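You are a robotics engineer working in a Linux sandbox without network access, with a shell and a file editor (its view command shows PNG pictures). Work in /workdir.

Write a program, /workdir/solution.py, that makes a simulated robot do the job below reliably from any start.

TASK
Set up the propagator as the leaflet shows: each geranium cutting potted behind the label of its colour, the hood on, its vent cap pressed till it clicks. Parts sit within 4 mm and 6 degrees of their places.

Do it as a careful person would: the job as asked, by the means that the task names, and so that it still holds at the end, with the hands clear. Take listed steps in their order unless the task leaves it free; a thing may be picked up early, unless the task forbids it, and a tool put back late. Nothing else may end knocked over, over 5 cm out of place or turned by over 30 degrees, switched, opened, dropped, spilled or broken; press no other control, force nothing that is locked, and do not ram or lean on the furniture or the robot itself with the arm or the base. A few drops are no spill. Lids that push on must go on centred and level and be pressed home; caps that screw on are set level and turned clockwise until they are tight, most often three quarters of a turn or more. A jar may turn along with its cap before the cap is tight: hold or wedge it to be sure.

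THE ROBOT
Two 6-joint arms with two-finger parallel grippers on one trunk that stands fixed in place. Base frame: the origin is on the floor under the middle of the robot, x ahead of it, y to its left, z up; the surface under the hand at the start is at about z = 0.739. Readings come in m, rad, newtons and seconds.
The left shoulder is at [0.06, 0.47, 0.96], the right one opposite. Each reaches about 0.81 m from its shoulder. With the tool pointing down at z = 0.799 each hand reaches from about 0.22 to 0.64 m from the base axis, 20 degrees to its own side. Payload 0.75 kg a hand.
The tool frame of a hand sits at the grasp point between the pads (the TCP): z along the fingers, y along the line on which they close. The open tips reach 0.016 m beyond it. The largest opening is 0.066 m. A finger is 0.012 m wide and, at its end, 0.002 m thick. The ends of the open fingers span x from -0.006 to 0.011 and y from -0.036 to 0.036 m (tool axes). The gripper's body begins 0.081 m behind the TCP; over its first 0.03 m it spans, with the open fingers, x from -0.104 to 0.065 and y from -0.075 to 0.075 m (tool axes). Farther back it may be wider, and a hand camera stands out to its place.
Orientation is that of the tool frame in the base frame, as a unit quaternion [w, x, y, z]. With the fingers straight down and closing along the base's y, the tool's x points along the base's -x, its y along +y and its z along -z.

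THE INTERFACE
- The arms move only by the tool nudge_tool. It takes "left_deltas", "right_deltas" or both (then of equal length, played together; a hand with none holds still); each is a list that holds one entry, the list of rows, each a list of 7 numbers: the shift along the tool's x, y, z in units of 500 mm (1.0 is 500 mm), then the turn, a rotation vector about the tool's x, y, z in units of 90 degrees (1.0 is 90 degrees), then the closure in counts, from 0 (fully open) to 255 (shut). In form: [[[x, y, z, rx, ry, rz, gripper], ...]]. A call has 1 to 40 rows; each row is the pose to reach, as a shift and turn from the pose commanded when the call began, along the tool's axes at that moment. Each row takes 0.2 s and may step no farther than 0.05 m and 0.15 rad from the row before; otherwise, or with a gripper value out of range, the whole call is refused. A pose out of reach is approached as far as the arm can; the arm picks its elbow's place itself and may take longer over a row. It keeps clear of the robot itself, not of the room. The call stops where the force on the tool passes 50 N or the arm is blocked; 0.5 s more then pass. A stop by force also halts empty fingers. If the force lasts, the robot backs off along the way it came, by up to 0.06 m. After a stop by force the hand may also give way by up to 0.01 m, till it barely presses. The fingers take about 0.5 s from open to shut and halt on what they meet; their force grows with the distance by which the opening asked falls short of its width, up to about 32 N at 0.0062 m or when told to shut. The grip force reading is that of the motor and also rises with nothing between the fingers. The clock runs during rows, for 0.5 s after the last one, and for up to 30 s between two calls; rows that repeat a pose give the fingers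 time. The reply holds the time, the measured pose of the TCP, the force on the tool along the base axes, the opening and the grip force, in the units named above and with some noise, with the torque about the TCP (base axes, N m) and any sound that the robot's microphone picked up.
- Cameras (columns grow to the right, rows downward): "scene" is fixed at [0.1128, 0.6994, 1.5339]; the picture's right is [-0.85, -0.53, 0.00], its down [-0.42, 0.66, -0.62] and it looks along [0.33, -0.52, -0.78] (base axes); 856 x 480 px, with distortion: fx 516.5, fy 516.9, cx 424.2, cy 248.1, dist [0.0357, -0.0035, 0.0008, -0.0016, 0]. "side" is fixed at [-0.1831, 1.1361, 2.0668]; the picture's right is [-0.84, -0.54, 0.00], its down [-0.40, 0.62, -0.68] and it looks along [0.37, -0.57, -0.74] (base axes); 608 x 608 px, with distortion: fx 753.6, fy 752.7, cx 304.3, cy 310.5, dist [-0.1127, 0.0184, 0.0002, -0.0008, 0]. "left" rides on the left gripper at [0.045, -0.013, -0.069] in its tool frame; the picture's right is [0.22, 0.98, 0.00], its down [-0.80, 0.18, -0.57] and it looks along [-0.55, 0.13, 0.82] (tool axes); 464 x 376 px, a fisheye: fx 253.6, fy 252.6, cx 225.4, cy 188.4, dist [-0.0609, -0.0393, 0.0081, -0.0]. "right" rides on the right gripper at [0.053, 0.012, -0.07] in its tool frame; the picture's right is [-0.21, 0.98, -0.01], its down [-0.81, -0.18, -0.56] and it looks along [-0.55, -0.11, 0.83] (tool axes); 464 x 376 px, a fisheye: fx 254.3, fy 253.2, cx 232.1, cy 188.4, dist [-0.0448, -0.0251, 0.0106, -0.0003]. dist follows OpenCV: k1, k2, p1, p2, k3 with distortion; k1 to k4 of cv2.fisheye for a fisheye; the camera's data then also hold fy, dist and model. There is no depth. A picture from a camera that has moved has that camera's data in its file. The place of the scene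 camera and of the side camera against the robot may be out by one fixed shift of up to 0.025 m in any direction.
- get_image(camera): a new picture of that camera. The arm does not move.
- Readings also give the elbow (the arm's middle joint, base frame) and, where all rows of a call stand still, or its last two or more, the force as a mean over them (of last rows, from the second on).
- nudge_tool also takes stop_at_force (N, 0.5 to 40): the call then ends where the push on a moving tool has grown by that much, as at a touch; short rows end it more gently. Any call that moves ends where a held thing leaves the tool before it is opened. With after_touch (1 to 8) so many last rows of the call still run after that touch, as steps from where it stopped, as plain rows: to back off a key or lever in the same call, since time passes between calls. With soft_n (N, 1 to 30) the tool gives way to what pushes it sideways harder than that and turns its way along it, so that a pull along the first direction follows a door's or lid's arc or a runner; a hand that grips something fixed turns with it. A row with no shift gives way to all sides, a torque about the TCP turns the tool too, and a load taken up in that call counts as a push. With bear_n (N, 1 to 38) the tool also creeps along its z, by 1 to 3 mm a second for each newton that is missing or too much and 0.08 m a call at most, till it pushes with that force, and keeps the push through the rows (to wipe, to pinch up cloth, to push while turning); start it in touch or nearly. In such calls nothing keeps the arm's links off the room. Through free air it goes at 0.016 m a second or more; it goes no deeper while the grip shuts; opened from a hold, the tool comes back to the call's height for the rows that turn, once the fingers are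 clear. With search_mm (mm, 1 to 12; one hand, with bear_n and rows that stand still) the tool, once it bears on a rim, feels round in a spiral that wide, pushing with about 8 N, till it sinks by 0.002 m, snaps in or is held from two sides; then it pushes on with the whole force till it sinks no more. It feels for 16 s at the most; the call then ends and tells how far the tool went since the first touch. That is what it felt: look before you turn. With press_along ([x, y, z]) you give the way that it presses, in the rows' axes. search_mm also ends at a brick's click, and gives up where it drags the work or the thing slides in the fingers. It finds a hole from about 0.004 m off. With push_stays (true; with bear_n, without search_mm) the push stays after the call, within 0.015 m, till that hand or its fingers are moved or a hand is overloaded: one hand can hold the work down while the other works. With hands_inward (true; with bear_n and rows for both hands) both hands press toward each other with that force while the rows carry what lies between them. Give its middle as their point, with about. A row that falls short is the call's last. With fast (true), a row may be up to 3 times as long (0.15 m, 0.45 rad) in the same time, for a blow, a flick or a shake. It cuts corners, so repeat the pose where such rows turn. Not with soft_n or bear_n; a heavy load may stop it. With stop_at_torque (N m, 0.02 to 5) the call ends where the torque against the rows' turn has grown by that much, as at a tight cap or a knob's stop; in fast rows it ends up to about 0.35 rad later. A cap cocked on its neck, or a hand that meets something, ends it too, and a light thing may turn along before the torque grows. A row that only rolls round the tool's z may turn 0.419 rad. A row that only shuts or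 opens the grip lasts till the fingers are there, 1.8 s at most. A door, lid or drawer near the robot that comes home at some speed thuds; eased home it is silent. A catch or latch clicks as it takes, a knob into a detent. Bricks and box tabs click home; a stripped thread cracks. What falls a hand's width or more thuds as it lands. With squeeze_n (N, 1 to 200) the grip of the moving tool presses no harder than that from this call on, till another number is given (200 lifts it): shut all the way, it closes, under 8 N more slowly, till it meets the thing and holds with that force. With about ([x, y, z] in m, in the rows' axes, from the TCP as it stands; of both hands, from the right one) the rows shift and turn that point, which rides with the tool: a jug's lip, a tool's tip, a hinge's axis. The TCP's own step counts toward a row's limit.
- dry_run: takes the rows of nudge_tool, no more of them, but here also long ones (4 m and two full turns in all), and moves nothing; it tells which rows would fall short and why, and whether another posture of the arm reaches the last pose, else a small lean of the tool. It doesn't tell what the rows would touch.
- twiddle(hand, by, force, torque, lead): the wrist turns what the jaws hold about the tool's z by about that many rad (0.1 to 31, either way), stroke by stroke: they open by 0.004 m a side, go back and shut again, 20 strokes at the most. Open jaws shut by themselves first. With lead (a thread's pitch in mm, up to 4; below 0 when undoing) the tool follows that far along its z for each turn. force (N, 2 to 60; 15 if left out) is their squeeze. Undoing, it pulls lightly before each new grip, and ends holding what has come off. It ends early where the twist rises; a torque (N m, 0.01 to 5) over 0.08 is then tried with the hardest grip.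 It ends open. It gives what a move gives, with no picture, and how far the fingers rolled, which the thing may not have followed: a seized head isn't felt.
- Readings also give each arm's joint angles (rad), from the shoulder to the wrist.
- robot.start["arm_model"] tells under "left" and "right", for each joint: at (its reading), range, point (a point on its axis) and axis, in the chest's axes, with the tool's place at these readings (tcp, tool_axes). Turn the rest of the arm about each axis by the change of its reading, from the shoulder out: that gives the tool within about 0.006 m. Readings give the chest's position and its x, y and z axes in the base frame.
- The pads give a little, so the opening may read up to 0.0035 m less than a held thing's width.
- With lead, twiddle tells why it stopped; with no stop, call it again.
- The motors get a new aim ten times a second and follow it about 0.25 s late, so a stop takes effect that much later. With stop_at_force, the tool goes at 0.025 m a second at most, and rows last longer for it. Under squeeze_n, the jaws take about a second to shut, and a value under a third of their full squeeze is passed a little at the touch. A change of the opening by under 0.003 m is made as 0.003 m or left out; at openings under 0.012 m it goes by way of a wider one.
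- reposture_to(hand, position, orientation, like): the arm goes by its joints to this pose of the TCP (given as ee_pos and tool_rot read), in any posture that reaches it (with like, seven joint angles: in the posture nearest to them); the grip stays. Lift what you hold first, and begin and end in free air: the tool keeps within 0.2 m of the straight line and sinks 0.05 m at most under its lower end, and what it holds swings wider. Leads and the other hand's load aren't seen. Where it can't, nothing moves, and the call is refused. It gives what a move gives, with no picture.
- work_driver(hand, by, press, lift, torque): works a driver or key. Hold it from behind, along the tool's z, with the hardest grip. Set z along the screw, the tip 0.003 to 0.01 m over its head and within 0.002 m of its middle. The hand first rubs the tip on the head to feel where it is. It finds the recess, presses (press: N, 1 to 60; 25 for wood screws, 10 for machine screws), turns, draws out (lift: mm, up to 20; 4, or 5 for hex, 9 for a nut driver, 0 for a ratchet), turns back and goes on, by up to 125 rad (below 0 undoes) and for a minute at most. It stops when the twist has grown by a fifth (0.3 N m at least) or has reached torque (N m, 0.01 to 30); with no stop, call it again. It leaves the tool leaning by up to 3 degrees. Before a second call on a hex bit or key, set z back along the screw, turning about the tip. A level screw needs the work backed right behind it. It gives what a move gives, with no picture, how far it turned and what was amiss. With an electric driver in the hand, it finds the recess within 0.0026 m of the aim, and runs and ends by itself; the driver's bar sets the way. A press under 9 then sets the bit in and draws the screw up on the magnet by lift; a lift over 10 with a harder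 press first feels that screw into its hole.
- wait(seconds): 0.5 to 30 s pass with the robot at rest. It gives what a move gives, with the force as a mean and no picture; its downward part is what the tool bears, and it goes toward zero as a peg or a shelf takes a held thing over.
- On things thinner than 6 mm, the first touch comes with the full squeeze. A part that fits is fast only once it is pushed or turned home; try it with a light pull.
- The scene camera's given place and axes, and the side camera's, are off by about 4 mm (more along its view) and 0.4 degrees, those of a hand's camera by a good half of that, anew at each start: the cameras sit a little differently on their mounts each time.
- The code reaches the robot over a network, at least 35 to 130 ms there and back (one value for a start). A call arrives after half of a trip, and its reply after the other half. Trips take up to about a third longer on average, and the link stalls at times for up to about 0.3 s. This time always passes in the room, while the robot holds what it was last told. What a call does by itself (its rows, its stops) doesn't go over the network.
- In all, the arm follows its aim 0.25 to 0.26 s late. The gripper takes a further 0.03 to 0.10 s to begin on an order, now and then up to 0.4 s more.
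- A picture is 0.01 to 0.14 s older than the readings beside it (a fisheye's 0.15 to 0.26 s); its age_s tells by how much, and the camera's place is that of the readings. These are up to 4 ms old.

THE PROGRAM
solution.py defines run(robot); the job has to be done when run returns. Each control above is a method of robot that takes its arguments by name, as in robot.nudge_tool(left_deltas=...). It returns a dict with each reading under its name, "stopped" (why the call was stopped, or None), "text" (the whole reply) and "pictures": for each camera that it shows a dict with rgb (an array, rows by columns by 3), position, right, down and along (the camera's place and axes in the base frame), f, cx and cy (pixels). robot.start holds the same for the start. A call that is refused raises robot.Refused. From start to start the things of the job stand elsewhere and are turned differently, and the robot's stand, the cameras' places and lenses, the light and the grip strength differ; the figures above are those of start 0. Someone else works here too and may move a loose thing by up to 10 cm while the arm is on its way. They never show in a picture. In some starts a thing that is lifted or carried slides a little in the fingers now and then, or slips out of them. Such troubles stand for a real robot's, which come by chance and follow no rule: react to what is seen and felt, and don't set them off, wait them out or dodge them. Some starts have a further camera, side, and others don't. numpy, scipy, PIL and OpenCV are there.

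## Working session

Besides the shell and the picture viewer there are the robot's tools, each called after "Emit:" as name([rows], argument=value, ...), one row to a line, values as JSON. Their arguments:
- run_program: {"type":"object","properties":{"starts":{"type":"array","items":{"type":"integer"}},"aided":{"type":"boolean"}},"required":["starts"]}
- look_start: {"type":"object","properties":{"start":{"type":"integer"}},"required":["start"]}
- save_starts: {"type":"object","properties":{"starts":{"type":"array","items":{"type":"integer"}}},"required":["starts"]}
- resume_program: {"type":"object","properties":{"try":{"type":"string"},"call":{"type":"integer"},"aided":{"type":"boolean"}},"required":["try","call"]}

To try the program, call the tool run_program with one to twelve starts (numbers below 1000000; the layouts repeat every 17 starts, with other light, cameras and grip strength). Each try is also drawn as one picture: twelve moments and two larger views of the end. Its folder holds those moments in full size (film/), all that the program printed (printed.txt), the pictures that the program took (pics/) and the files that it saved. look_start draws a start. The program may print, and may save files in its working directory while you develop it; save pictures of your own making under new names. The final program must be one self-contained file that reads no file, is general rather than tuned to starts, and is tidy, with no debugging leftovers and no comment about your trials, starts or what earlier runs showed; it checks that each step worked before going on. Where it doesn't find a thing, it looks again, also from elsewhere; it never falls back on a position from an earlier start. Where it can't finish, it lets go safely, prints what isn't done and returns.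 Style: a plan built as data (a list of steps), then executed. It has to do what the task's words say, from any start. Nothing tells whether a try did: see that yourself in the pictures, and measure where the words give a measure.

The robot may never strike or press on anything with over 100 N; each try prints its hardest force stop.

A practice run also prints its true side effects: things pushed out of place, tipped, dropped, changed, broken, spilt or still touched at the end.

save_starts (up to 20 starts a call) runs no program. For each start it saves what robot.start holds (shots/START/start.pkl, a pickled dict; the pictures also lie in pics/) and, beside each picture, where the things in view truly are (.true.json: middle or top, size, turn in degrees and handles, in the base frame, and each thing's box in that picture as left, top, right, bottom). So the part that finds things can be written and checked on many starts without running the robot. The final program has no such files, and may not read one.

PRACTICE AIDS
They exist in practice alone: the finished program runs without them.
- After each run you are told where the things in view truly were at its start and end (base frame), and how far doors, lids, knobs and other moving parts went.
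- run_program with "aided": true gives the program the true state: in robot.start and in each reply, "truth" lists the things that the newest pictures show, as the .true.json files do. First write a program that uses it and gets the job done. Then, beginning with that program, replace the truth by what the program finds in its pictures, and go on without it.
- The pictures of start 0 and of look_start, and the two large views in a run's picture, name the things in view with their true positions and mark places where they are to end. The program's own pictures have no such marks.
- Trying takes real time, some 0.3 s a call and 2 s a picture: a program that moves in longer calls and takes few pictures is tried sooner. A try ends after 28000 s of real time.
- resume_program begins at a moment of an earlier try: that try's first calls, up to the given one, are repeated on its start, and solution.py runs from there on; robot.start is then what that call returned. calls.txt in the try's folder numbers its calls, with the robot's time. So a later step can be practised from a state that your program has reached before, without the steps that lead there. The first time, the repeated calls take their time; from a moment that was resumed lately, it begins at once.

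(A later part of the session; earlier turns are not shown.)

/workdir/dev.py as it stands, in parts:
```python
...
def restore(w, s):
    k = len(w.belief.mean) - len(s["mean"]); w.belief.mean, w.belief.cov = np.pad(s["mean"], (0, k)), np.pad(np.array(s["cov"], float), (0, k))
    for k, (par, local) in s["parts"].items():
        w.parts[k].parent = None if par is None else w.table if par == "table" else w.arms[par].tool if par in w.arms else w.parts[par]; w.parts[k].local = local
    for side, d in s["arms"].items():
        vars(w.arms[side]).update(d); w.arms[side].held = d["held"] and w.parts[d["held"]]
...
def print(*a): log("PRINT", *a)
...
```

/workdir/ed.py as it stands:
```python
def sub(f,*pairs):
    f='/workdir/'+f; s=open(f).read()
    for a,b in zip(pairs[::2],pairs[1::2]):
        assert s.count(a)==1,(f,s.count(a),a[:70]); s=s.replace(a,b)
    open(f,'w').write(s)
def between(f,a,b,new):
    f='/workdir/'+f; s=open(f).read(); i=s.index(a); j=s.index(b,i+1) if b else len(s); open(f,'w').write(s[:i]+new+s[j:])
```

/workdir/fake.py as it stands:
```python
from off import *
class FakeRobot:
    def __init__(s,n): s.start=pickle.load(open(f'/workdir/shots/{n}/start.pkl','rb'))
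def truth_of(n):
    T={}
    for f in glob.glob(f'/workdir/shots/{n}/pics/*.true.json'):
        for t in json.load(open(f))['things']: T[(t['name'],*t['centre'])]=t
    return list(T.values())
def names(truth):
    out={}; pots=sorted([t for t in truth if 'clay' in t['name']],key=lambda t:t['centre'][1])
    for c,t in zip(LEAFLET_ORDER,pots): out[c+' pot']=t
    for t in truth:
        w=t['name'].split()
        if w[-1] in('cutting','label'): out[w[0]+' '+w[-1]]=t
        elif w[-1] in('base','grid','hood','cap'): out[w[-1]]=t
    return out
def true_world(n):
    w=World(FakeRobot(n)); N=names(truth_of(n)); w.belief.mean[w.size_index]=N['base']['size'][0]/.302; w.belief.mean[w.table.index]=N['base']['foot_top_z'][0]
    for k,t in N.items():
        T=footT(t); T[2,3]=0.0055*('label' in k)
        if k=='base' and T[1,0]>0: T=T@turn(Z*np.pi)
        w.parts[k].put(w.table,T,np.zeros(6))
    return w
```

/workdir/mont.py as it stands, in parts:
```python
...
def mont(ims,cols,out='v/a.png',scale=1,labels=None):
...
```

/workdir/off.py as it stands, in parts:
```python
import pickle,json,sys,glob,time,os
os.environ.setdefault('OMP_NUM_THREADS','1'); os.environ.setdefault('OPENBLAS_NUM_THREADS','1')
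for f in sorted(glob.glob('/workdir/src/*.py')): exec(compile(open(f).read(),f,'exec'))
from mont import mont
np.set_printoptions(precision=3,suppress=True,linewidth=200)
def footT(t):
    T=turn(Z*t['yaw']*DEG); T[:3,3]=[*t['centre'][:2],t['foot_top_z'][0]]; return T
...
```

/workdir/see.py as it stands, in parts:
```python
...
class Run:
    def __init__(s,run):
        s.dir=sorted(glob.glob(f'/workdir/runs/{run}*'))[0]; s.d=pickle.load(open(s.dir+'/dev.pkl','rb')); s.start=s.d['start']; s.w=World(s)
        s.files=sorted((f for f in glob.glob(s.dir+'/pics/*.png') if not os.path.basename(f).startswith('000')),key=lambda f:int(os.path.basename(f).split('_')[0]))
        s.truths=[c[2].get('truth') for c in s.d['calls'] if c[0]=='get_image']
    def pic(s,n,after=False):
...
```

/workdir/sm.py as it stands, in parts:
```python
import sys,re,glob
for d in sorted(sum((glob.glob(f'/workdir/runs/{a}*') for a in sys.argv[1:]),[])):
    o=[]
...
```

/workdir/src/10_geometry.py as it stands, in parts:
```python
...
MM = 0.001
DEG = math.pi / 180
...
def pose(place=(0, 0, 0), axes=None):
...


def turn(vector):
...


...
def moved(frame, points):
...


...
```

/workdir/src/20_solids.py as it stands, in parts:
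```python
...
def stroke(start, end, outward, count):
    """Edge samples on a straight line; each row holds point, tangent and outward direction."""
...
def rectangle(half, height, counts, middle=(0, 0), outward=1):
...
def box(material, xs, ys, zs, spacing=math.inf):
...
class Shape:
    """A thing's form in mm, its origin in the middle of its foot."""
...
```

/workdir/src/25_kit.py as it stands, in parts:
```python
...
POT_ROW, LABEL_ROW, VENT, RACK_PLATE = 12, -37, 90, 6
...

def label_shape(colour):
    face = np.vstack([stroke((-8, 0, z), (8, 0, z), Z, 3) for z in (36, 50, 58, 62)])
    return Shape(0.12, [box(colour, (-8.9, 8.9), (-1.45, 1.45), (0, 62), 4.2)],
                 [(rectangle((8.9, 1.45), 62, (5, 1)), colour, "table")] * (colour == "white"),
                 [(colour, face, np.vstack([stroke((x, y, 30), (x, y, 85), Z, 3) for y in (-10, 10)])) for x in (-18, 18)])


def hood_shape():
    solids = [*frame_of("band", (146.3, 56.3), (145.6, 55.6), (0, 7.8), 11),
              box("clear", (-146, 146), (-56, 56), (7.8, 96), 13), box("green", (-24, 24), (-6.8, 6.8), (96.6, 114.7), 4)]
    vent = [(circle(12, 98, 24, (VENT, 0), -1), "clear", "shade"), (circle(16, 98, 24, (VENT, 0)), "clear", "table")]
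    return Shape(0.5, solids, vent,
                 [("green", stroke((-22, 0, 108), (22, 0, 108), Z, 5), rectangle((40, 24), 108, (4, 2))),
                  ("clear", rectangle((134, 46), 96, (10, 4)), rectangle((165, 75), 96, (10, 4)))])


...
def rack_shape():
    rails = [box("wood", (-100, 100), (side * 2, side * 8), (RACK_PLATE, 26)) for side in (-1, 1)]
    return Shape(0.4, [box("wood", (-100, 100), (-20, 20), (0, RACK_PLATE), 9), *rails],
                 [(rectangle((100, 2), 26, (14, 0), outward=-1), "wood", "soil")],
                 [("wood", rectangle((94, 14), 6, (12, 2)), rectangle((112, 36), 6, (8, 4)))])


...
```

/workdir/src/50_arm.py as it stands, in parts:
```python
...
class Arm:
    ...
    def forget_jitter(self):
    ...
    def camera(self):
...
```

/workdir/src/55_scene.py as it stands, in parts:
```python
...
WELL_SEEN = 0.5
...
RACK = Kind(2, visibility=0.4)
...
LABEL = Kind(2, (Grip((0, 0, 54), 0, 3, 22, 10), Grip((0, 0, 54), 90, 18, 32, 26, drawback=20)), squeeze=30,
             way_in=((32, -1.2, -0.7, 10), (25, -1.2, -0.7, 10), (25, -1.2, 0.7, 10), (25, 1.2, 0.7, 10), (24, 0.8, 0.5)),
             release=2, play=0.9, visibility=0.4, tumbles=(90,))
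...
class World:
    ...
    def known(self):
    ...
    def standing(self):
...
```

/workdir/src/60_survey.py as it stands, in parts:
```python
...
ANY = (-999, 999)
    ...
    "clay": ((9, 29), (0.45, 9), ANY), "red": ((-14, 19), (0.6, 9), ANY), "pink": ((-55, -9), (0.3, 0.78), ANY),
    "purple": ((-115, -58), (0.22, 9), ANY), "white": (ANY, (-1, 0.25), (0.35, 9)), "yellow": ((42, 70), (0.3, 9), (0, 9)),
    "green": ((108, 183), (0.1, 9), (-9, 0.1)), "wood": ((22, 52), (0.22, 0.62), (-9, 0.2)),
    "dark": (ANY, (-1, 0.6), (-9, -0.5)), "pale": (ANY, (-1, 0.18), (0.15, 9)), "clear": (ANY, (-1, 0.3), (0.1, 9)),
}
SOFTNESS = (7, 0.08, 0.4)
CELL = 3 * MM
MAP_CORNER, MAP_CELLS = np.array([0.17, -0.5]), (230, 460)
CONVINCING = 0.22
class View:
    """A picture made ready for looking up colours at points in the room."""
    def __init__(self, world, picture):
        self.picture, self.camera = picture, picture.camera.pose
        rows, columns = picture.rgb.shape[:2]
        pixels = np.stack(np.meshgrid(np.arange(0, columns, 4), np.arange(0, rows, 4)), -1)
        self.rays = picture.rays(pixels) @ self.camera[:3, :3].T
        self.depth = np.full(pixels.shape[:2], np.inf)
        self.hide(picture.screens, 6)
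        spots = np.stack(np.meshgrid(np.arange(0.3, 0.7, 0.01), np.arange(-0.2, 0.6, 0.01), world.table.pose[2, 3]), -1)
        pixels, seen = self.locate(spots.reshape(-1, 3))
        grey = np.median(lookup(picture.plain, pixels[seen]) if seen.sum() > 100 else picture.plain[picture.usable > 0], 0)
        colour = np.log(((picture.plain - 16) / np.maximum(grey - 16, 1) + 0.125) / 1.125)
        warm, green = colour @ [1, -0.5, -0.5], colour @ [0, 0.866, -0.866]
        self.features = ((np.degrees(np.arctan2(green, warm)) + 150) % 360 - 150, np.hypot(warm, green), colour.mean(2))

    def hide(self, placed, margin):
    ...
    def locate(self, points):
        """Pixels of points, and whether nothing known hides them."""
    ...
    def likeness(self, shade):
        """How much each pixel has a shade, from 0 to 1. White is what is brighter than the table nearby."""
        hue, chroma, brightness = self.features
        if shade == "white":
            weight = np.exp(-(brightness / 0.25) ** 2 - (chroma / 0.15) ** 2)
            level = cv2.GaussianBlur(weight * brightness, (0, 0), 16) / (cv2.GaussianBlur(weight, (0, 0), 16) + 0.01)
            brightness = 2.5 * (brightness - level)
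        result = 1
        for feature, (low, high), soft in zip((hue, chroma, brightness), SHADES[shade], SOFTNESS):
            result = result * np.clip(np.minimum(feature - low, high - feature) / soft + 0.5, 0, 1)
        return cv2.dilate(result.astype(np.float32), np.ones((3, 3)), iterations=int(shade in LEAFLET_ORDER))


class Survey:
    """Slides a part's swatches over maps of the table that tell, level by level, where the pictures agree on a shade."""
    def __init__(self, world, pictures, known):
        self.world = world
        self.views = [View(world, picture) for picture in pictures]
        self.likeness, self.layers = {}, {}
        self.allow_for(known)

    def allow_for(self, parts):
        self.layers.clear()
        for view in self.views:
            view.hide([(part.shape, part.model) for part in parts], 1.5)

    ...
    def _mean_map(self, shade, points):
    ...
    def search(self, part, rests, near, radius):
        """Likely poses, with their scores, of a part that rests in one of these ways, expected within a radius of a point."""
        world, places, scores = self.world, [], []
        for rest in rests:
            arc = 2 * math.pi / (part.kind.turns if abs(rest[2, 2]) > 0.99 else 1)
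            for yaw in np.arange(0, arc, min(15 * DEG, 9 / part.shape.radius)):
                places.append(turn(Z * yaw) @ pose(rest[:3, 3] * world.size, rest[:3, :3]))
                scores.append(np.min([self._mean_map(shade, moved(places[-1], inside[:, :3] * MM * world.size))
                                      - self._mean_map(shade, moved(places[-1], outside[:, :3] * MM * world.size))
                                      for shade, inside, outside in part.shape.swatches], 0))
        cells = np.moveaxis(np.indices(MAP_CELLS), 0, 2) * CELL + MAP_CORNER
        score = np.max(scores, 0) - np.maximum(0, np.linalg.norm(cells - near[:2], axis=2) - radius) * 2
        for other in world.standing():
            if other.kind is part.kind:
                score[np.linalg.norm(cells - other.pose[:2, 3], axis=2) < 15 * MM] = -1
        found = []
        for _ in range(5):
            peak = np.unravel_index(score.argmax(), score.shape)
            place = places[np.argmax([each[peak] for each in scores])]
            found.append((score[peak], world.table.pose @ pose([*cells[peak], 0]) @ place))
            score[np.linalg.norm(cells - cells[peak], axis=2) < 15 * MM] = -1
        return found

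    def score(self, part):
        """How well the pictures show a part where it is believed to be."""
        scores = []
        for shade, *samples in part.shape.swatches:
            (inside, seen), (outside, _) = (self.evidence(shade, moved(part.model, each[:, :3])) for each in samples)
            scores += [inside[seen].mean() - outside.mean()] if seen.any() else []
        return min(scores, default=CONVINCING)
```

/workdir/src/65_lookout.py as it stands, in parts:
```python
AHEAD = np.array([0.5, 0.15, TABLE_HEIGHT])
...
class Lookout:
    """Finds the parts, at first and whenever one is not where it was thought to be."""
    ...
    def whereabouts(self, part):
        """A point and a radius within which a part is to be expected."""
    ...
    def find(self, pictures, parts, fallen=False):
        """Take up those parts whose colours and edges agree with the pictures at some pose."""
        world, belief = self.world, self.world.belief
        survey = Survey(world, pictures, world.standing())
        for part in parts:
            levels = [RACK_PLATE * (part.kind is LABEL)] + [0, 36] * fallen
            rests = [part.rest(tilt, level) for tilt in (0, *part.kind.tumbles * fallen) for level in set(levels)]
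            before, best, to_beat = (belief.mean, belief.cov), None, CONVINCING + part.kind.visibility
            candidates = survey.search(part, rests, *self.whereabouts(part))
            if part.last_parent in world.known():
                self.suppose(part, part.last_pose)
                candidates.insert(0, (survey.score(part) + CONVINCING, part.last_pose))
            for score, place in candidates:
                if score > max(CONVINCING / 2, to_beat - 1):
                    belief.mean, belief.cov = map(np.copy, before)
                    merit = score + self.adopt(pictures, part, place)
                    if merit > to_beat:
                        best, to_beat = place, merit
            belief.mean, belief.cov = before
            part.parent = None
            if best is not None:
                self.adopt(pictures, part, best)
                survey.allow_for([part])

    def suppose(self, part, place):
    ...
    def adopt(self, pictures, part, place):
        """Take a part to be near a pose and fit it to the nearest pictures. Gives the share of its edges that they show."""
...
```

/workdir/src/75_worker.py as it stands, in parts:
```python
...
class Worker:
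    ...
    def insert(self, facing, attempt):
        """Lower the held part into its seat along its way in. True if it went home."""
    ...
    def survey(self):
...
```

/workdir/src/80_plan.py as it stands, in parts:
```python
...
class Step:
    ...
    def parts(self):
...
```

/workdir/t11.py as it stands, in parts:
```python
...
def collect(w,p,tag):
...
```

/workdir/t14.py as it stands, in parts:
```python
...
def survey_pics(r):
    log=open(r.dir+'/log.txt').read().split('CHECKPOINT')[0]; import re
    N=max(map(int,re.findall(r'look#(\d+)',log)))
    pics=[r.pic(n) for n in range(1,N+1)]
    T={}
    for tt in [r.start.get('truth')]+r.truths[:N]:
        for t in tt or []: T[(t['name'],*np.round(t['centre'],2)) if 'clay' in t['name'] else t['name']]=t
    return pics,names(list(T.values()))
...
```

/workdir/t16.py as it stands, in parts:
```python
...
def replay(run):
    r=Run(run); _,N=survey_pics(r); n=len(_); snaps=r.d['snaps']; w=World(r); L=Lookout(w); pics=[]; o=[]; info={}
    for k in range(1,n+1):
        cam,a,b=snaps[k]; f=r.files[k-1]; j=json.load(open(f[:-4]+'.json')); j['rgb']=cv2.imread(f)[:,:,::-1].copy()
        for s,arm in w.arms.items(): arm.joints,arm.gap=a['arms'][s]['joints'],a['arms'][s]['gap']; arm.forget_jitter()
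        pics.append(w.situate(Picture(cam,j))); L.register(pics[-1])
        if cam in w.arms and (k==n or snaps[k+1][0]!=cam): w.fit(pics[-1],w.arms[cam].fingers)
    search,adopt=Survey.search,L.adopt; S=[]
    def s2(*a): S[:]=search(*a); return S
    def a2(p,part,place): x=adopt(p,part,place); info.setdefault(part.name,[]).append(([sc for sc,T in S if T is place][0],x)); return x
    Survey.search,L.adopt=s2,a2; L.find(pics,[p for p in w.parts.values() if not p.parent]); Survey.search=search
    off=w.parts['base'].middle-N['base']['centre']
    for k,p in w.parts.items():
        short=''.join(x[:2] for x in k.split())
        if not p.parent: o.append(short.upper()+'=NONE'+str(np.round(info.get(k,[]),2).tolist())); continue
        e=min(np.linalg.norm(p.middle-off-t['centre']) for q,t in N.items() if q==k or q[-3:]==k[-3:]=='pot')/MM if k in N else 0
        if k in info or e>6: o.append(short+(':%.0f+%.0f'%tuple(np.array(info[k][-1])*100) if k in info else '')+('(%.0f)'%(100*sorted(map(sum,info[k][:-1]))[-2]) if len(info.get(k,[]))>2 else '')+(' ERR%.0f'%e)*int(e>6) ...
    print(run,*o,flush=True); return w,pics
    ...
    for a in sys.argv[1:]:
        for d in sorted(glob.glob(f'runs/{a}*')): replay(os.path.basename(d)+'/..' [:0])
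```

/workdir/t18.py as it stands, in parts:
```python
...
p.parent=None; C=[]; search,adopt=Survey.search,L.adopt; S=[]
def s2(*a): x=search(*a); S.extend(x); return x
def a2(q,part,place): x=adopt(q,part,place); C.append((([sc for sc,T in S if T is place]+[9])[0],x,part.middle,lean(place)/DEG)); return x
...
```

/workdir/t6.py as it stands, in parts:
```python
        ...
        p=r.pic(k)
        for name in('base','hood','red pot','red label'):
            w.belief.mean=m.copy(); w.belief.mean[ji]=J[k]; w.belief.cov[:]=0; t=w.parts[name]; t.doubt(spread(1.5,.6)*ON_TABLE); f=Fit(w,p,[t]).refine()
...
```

View /workdir/v/a.png

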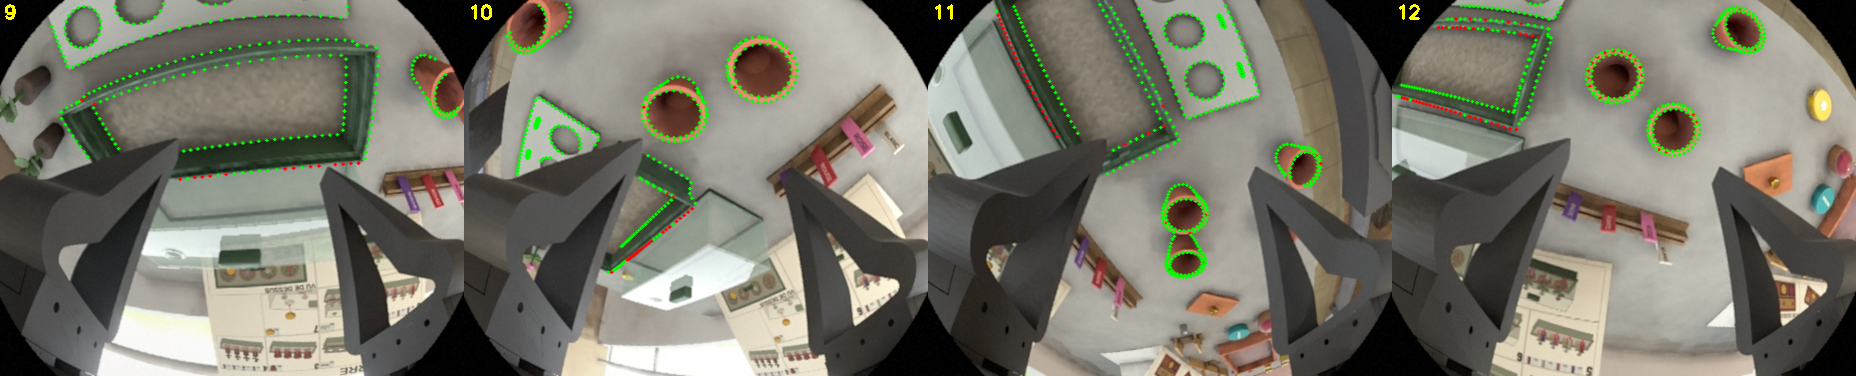

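```bash
cd /workdir && cat > /tmp/e5.py <<'EOF'
import sys; sys.path.insert(0,'/workdir')
from ed import *
sub('t14.py',"split('CHECKPOINT')[0]","split('CHECKPOINT seat')[0]")
sub('t16.py',"S[:]=search(*a); return S","x=search(*a); S.extend(x); return x","replay(os.path.basename(d)+'/..' [:0])","os.path.exists(d+'/dev.pkl') and replay(os.path.basename(d))",
"if k in info or e>6:","if k in info and (sum(info[k][-1])<1.25 or info[k][-1][1]<.7) or e>6:")
sub('see.py',"sorted(glob.glob(f'/workdir/runs/{run}*'))[0]","sorted(glob.glob(f'/workdir/runs/{run}*'),key=len)[0]")
sub('src/25_kit.py','''                 [("wood", rectangle((94, 14), 6, (12, 2)), rectangle((112, 36), 6, (8, 4)))])''',
'''                 [("wood", rectangle((94, 14), 6, (12, 2)), side) for side in around])''',
'''    return Shape(0.4, [box("wood"''','''    around = [rectangle((100, 36), 6, (8, 0)), *(stroke((x, -18, 6), (x, 18, 6), Z, 5) for x in (-116, 116))]
    return Shape(0.4, [box("wood"''')
between('src/60_survey.py','        world, places, scores = self.world','    def score(','''        world, places = self.world, []
        score, which = np.full(MAP_CELLS, -1.0), np.zeros(MAP_CELLS, int)
        for rest in rests:
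            arc = 2 * math.pi / (part.kind.turns if abs(rest[2, 2]) > 0.99 else 1)
            centred = pose((rest[:3, 3] - moved(rest, part.shape.middle * MM) * [1, 1, 0]) * world.size, rest[:3, :3])
            for yaw in np.arange(0, arc, min(15 * DEG, 9 / part.shape.radius)):
                places.append(turn(Z * yaw) @ centred)
                here = np.min([self._mean_map(shade, moved(places[-1], inside[:, :3] * MM * world.size))
                               - self._mean_map(shade, moved(places[-1], outside[:, :3] * MM * world.size))
                               for shade, inside, outside in part.shape.swatches], 0)
                which[here > score] = len(places) - 1
                score = np.maximum(score, here)
        cells = np.moveaxis(np.indices(MAP_CELLS), 0, 2) * CELL + MAP_CORNER
        score -= np.maximum(0, np.linalg.norm(cells - near[:2], axis=2) - radius) * 2
        found = []
        for _ in range(8):
            peak = np.unravel_index(score.argmax(), score.shape)
            found.append((score[peak], world.table.pose @ pose([*cells[peak], 0]) @ places[which[peak]]))
            score[np.linalg.norm(cells - cells[peak], axis=2) < 18 * MM] = -1
        return found

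''')
between('src/65_lookout.py','            levels = [RACK','            belief.mean, belief.cov = before\n','''            levels = {RACK_PLATE * (part.kind is LABEL), *[0, 36] * fallen}
            candidates = [each for tilt in (0, *part.kind.tumbles * fallen)
                          for each in survey.search(part, [part.rest(tilt, level) for level in levels], *self.whereabouts(part))]
            if part.last_parent in world.known():
                self.suppose(part, part.last_pose)
                candidates.insert(0, (survey.score(part) + CONVINCING, part.last_pose))
            twins = [other.middle for other in world.standing() if other.kind is part.kind and other is not part]
            before, best, to_beat = (belief.mean, belief.cov), None, CONVINCING + WELL_SEEN
            for score, place in candidates:
                if score > max(CONVINCING / 2, to_beat - 1):
                    belief.mean, belief.cov = map(np.copy, before)
                    support = self.adopt(pictures, part, place)
                    is_taken = any(np.linalg.norm(twin - part.middle) < 15 * MM for twin in twins)
                    if score + support > to_beat and (support > WELL_SEEN or place is part.last_pose) and not is_taken:
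                        best, to_beat = place, score + support
''')
EOF
python /tmp/e5.py; (python t16.py 014 015 016_start22 > /tmp/a.txt 2>&1 &  python t16.py 016_start31 017 > /tmp/b.txt 2>&1; wait); cat /tmp/a.txt /tmp/b.txt | cut -c1-250
```

```text
016_start31 ho:43+74(117) whcu:43+61(101)
017_start18 whcu:59+93 ERR6
017_start19 ho:40+76(101)
017_start20 ho:36+70(103) ra:36+65(92)
017_start24 ho:45+70(111)
017_start25 ho:36+73(99) whcu:47+73(88)
017_start27 ho:32+70(98) ra:62+65(125) whla:42+59(80)
017_start30 ho:36+72(104) ra:47+58(102)
017_start31 ho:34+79(107) ra:52+72(109) ca:61+65(90) whcu:46+68(114) whla:46+78(62)
017_start33 ho:48+77(113) WHLA=NONE[[0.29, 0.3], [0.29, 0.23], [0.24, 0.24], [0.24, 0.13], [0.23, 0.16], [0.23, 0.29], [0.23, 0.33], [0.22, 0.11]]
```

```bash
cd /workdir && ls runs | head -30 | tr '\n' ' '; ls runs/014_start0 runs/016_start22; python -X faulthandler t16.py 016_start22 2>&1 | tail -8; df -h /workdir | tail -1
```

```text
002_start0 003_start14 003_start15 003_start2 004_start3 006_start0 007_start0 008_start0 009_start11 009_start6 010_start0 010_start11 011_start0 011_start3 011_start8 012_start0 012_start8 014_start0 014_start4 014_start9 015_start21 015_start29 015_start34 016_start18 016_start22 016_start24 016_start31 017_start18 017_start19 017_start20 runs/014_start0:
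calls.txt
dev.pkl
film
film.png
log.txt
pics
printed.txt
solution.py

runs/016_start22:
calls.txt
dev.pkl
film
film.png
log.txt
pics
printed.txt
solution.py
016_start22 ho:40+78(117) ca:77+63
/dev/vda        252G  4.1G   78G   5% /
```

```bash
cd /workdir && cat /tmp/a.txt; ps aux | grep t16 | head -3 | cut -c1-150; /usr/bin/time -v python -X faulthandler t16.py 015_start21 2>&1 | grep -E "^015|Maximum res|Elapsed|Fatal|File"; dmesg 2>/dev/null | grep -i -E "oom|killed|segf" | tail -3
```

```text
agent     5761  0.0  0.0   4320  2680 ?        S    03:15   0:00 grep t16
```

```bash
cd /workdir && echo 'import resource; print(resource.getrusage(0).ru_maxrss//1000,"MB")' >> t16.py; time python -X faulthandler t16.py 015_start21 2>&1 | tail -12; echo rc $?; cat /sys/fs/cgroup/memory.max /sys/fs/cgroup/memory.events 2>/dev/null
```

```text
015_start21 ho:42+74(114) ra:58+53(105) whla:45+79(37)
565 MB
rc 0
real	0m14.546s
user	0m13.400s
sys	0m0.756s
```

```bash
cd /workdir && python -X faulthandler t16.py 014 015_start29 015_start34 2>&1 | tail -12; python - <<'EOF'
import resource,sys
sys.argv=['x']
from see import *
m=lambda s:print(s,resource.getrusage(0).ru_maxrss//1000,end='; ')
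m('import'); r=Run('015_start21'); m('pickle'); pics=[r.pic(n) for n in range(1,13)]; m('pics'); w=r.w
S=Survey(w,pics,w.standing()); m('survey')
for k in ('hood','rack','white label'):
    p=w.parts[k]; c=S.search(p,[p.rest()],AHEAD,.5); m(k); Lookout(w).adopt(pics,p,c[0][1]); m('adopt')
EOF
```

```text
014_start0 gr ERR138 repo ERR421 pipo ERR305 pupo ERR244 whpo ERR352 ho:47+60(105) ERR7 recu:13+97(45) ERR466 PICU=NONE[[0.36, 0.17], [0.15, 0.2]] pucu:41+75(94) ERR418 WHCU=NONE[[0.32, 0.2], [0.2, 0.2], [0.19, 0.24], [0.19, 0.09], [0.19, 0.36], [0.18, 0.18], [0.18, 0.29], [0.18, 0.19]] pila:68+81 ERR262 pula:83+51(95) ERR244 whla:29+90(42)
014_start4 gr ERR180 repo ERR386 pipo ERR256 pupo ERR268 whpo ERR311 ho:38+89(120) ERR8 RA=NONE[[0.44, 0.41], [0.43, 0.45], [0.26, 0.33], [0.26, 0.12], [0.25, 0.27], [0.25, 0.19], [0.24, 0.12], [0.23, 0.26]] ca:89+58(91) ERR7 picu:83+84 ERR8 whcu:76+96 ERR7 rela:80+67 ERR9 pila:93+74 ERR9 pula:87+53 WHLA=NONE[[0.8, 0.14], [0.56, 0.21], [0.55, 0.25], [0.52, 0.11], [0.52, 0.26], [0.51, 0.15], [0.51, 0.21], [0.5, 0.16]]
014_start9 gr ERR163 repo ERR374 pipo ERR307 pupo ERR353 whpo ERR374 ho:32+51(80) ra:56+60(103) CA=NONE[[0.73, 0.31], [0.2, 0.4], [0.16, 0.24], [0.16, 0.17]] RECU=NONE[[0.23, 0.08], [0.14, 0.23], [0.14, 0.06]] picu:53+75 ERR251 pucu:53+79 ERR310 WHCU=NONE[[0.3, 0.41], [0.21, 0.21], [0.18, 0.2], [0.17, 0.02], [0.15, 0.09], [0.15, 0.81], [0.15, 0.27], [0.14, 0.29]] pula:57+60 ERR178
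015_start29
015_start34 ho:47+74(106)
3380 MB
import 82; pickle 158; pics 243; survey 297; hood 337; adopt 338; rack 353; adopt 353; white label 372; adopt 372; 
```

```bash
cd /workdir && cat > t19.py <<'EOF'
from t14 import *
ims=[]
for run in sys.argv[1:]:
    r=Run(run); pics,N=survey_pics(r); w=r.w; off=w.parts['base'].middle-N['base']['centre']; c=np.array(N['white label']['centre'])+off; row=[]
    for p in pics:
        v=View(w,p); px,seen=v.locate(c[None])
        if seen[0]:
            d=np.linalg.norm(c-p.camera.pose[:3,3]); z=d/p.focal[0]*1500; M=np.float32([[z,0,75-z*px[0,0]],[0,z,75-z*px[0,1]]])
            row.append((z,np.vstack([cv2.warpAffine(p.rgb[:,:,::-1],M,(150,150)),cv2.cvtColor((cv2.warpAffine(v.likeness('white'),M,(150,150))*255).astype(np.uint8),cv2.COLOR_GRAY2BGR)])))
    row=[x[1] for x in sorted(row,key=lambda x:x[0])][:8]; ims+=row+[row[0]*0]*(8-len(row))
mont(ims,8)
EOF
python t19.py 017_start33 017_start27 017_start31
```

```text
(no output)
```

View /workdir/v/a.png

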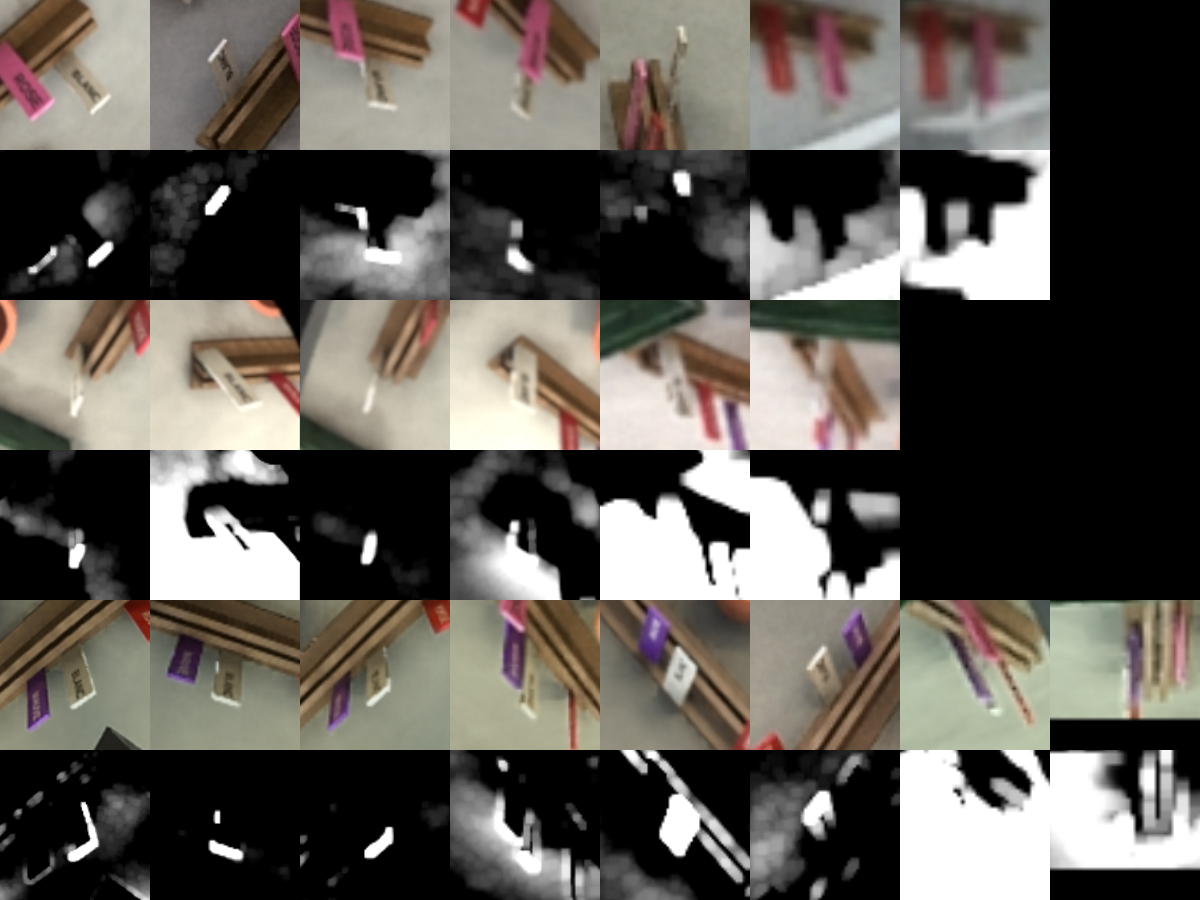

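```bash
cd /workdir && cat > t20.py <<'EOF'
# colour score of true peak vs best false peak for white things
from t14 import *
import gc
out={}
for d in sorted(sum((glob.glob(f'runs/{a}*') for a in sys.argv[2:]),[])):
    if not os.path.exists(d+'/dev.pkl'): continue
    r=Run(os.path.basename(d)); pics,N=survey_pics(r); w=r.w; restore(w,r.d['checks']['seat grid']); off=w.parts['base'].middle-N['base']['centre']
    for a in w.arms.values(): a.forget_jitter()
    if '017_start33' in d:
        for k in ('rack','red label'): w.parts[k].parent=None
        Lookout(w).find(pics,[w.parts['rack'],w.parts['red label']])
    for k in sys.argv[1].split(','):
        p=w.parts[k]; par,p.parent=p.parent,None; S=Survey(w,pics,w.standing())
        c=S.search(p,[p.rest(0,6*(p.kind is LABEL))],*Lookout(w).whereabouts(p)); p.parent=par
        e=[np.linalg.norm((T[:3,3]-off-N[k]['centre'])[:2])/MM for s,T in c]
        out.setdefault(k,[]).append('%2.0f/%2.0f'%(100*max([s for (s,T),x in zip(c,e) if x<7],default=0),100*max(s for (s,T),x in zip(c,e) if x>=7)))
    del r,pics,w,S; gc.collect()
for k,v in out.items(): print(k,*v)
EOF
python t20.py "white label,white cutting" 015 016_start22 017
cat > /tmp/e6.py <<'EOF'
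import sys; sys.path.insert(0,'/workdir')
from ed import *
between('src/60_survey.py','        """How much each pixel has a shade','        result = 1\n','''        """How much each pixel has a shade, from 0 to 1. White is what is brighter than all around it."""
        hue, chroma, brightness = self.features
        if shade == "white":
            brightness = 5 * cv2.morphologyEx(cv2.dilate(brightness, np.ones((3, 3))), cv2.MORPH_TOPHAT, np.ones((31, 31)))
''')
sub('src/60_survey.py','''        self.features = ((np.degrees(np.arctan2(green, warm)) + 150) % 360 - 150, np.hypot(warm, green), colour.mean(2))
''','''        hue = (np.degrees(np.arctan2(green, warm)) + 150) % 360 - 150
        self.features = np.float32([hue, np.hypot(warm, green), colour.mean(2)])
''','''        self.layers.clear()
''','''        self.likeness, self.layers = {}, {}
''','''        self.likeness, self.layers = {}, {}
        self.allow_for(known)''','''        self.allow_for(known)''','(0.35, 9))','(0.6, 9))')
sub('src/25_kit.py','for z in (36, 50, 58, 62)])','for z in heights])','''def label_shape(colour):
''','''def label_shape(colour):
    heights = (30, 50, 61, 61, 62, 62) if colour == "white" else (36, 50, 58, 62)  # a white face is as grey as the table
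''')
EOF
python /tmp/e6.py; python t20.py "white label,white cutting" 015 016_start22 017
```

```text
white label 45/26  0/57  0/63  0/48 44/33 43/23 45/23  0/59  0/70  0/54 76/34  0/48  0/29
white cutting 73/25 77/20 63/19 70/16 48/27 69/23 66/27 63/27  0/49 55/29 72/28  0/46 86/23
white label 55/46 77/36 76/43 47/42 52/50  0/53 42/35 61/51 76/50 48/57  0/61  0/63 52/29
white cutting  0/49 77/32 57/27 42/44 52/32 70/27 62/37 59/35 46/29 55/29  0/35  0/46 82/32
```

```bash
cd /workdir && sed -i "s|out.setdefault(k,\[\]).append(.*|i=np.argmin(e); out.setdefault(k,[]).append('%.0f@%.0f/%.0f'%(100*c[i][0],e[i],100*c[int(i==0)][0]))|" t20.py && python t20.py "white label,white cutting" 015 016_start22 017
```

```text
white label 55@5/46 77@5/36 76@5/43 47@3/42 52@7/50 53@9/44 42@2/35 61@3/51 76@6/50 48@5/57 61@8/49 63@7/44 52@4/29
white cutting 49@8/29 77@4/32 57@6/27 42@6/44 52@4/32 70@6/27 62@2/37 59@6/35 46@2/29 55@5/29 35@11/32 46@10/29 82@7/32
```

```bash
cd /workdir && cat > /tmp/e7.py <<'EOF'
import sys; sys.path.insert(0,'/workdir')
from ed import *
between('src/60_survey.py','        """How much each pixel has a shade','        result = 1\n','''        """How much each pixel has a shade, from 0 to 1."""
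        hue, chroma, brightness = self.features
        if shade in SPOT_SIZES:
            spot = np.ones((SPOT_SIZES[shade],) * 2)
            brightness = 5 * cv2.morphologyEx(cv2.dilate(brightness, np.ones((3, 3))), cv2.MORPH_TOPHAT, spot)
''')
sub('src/60_survey.py','SOFTNESS =','SPOT_SIZES = {"white": 41, "glint": 11}  # px: these shades are brighter than all around a spot of this size\nSOFTNESS =',
'''(0.1, 9)),
}''','''(0.1, 9)),
    "glint": (ANY, (-1, 0.25), (0.5, 9)),
}''')
between('src/25_kit.py','def label_shape','def hood_shape','''def label_shape(colour):
    """A white label's face may be as grey as the table: it is known by its bright top."""
    def lines(ys, zs):
        return np.vstack([stroke((-8, y, z), (8, y, z), Z, 3) for y in ys for z in zs])

    solids = [box(colour, (-8.9, 8.9), (-1.45, 1.45), (0, 62), 4.2)]
    sides = [np.vstack([stroke((x, y, 30), (x, y, 85), Z, 3) for y in (-10, 10)]) for x in (-18, 18)]
    if colour != "white":
        return Shape(0.12, solids, swatches=[(colour, lines([0], (36, 50, 58, 62)), side) for side in sides])
    return Shape(0.12, solids, [(rectangle((8.9, 1.45), 62, (5, 1)), colour, "table")],
                 [("glint", lines([0], (60, 63)), side) for side in sides])


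''')
EOF
python /tmp/e7.py; python t20.py "white label,white cutting" 015 016_start22 017
```

```text
white label 77@2/36 88@2/57 83@3/39 71@2/52 86@3/44 55@2/41 86@4/34 90@2/58 94@4/44 44@4/55 85@3/30 88@6/47 68@3/44
white cutting 43@8/34 75@2/31 49@6/28 39@6/43 33@9/40 66@6/28 55@6/36 55@6/34 46@2/27 52@5/30 33@11/29 46@10/31 30@9/70
```

```bash
cd /workdir && sed -n 1,62p src/60_survey.py | cut -c1-150 | grep -n -E "glint|SPOT|white|TOPHAT"; cat > /tmp/e8.py <<'EOF'
import sys; sys.path.insert(0,'/workdir')
from ed import *
between('src/60_survey.py','        """How much each pixel has a shade','        result = 1\n','''        """How much each pixel has a shade, from 0 to 1. White is brighter than the table nearby; a glint is a thin bright line."""
        hue, chroma, brightness = self.features
        if shade == "white":
            weight = np.exp(-(brightness / 0.25) ** 2 - (chroma / 0.15) ** 2)
            level = cv2.GaussianBlur(weight * brightness, (0, 0), 16) / (cv2.GaussianBlur(weight, (0, 0), 16) + 0.01)
            brightness = 2.5 * (brightness - level)
        if shade == "glint":
            brightness = 5 * cv2.morphologyEx(cv2.dilate(brightness, np.ones((3, 3))), cv2.MORPH_TOPHAT, np.ones((11, 11)))
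''')
between('src/60_survey.py','SPOT_SIZES =','SOFTNESS =','')
sub('src/60_survey.py','(-1, 0.25), (0.6, 9))','(-1, 0.25), (0.35, 9))')
EOF
python /tmp/e8.py; python t16.py 015_start21 016_start22 017 | cut -c1-200; python t18.py 017_start27 "red pot" 51 55 1 | tail -3
```

```text
7:    "purple": ((-115, -58), (0.22, 9), ANY), "white": (ANY, (-1, 0.25), (0.6, 9)), "yellow": ((42, 70), (0.3, 9), (0, 9)),
10:    "glint": (ANY, (-1, 0.25), (0.5, 9)),
12:SPOT_SIZES = {"white": 41, "glint": 11}  # px: these shades are brighter than all around a spot of this size
51:        if shade in SPOT_SIZES:
52:            spot = np.ones((SPOT_SIZES[shade],) * 2)
53:            brightness = 5 * cv2.morphologyEx(cv2.dilate(brightness, np.ones((3, 3))), cv2.MORPH_TOPHAT, spot)
015_start21 ho:42+74(114) ra:58+53(105)
016_start22 ho:40+78(117) ca:77+63
017_start18 whcu:59+93 ERR6
017_start19 ho:40+76(101)
017_start20 ho:36+70(103) ra:36+65(92)
017_start24 ho:45+70(111)
017_start25 ho:36+73(99) whcu:47+73(88)
017_start27 ho:32+70(98) ra:62+65(125) whla:45+57(86)
017_start30 ho:36+72(104) ra:47+58(102)
017_start31 ho:34+79(107) ra:52+72(109) ca:61+65(90) whcu:46+68(114)
017_start33 ho:48+77(113) WHLA=NONE[[0.7, 0.49], [0.45, 0.82], [0.41, 0.35], [0.4, 0.13], [0.39, 0.54], [0.37, 0.16], [0.36, 0.3], [0.35, 0.45]]
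1104 MB
0.24+0.50 [0.504 0.359 0.76 ] 180
0.25+0.97 [0.501 0.37  0.76 ] 0
True 3.5427911281585693 243 MB
```

```bash
cd /workdir && ls && wc -l src/*.py
```

```text
ba.out
ba.py
ba2.py
baf.py
cal1.py
cal_002_start0.pkl
cal_003_start14.pkl
cal_003_start15.pkl
cal_003_start2.pkl
carve.py
dev.py
devlib.py
ed.py
ex1.py
ex2.py
ex3.py
ex4.py
ex5.py
ex6.py
ex7.py
ex8.py
ex9.py
fake.py
gaps.py
hist.py
kerr.py
kerr2.py
kin.py
lg.sh
lr.sh
mk.sh
mont.py
off.py
pics
runs
sect.py
see.py
shots
sm.py
solution.py
sp.pkl
sp2.pkl
src
start0
sup.py
t1.py
t10.py
t11.py
t12.py
t13.py
t14.py
t15.py
t16.py
t17.py
t18.py
t19.py
t2.py
t20.py
t3.py
t4.py
t5.py
t6.py
t7.py
t8.py
t9.py
v
   94 src/10_geometry.py
  130 src/20_solids.py
  103 src/25_kit.py
   80 src/30_picture.py
  102 src/40_world.py
  207 src/45_fitting.py
  280 src/50_arm.py
  193 src/55_scene.py
  129 src/60_survey.py
  167 src/65_lookout.py
   96 src/70_handling.py
  224 src/75_worker.py
   70 src/80_plan.py
 1875 total
```

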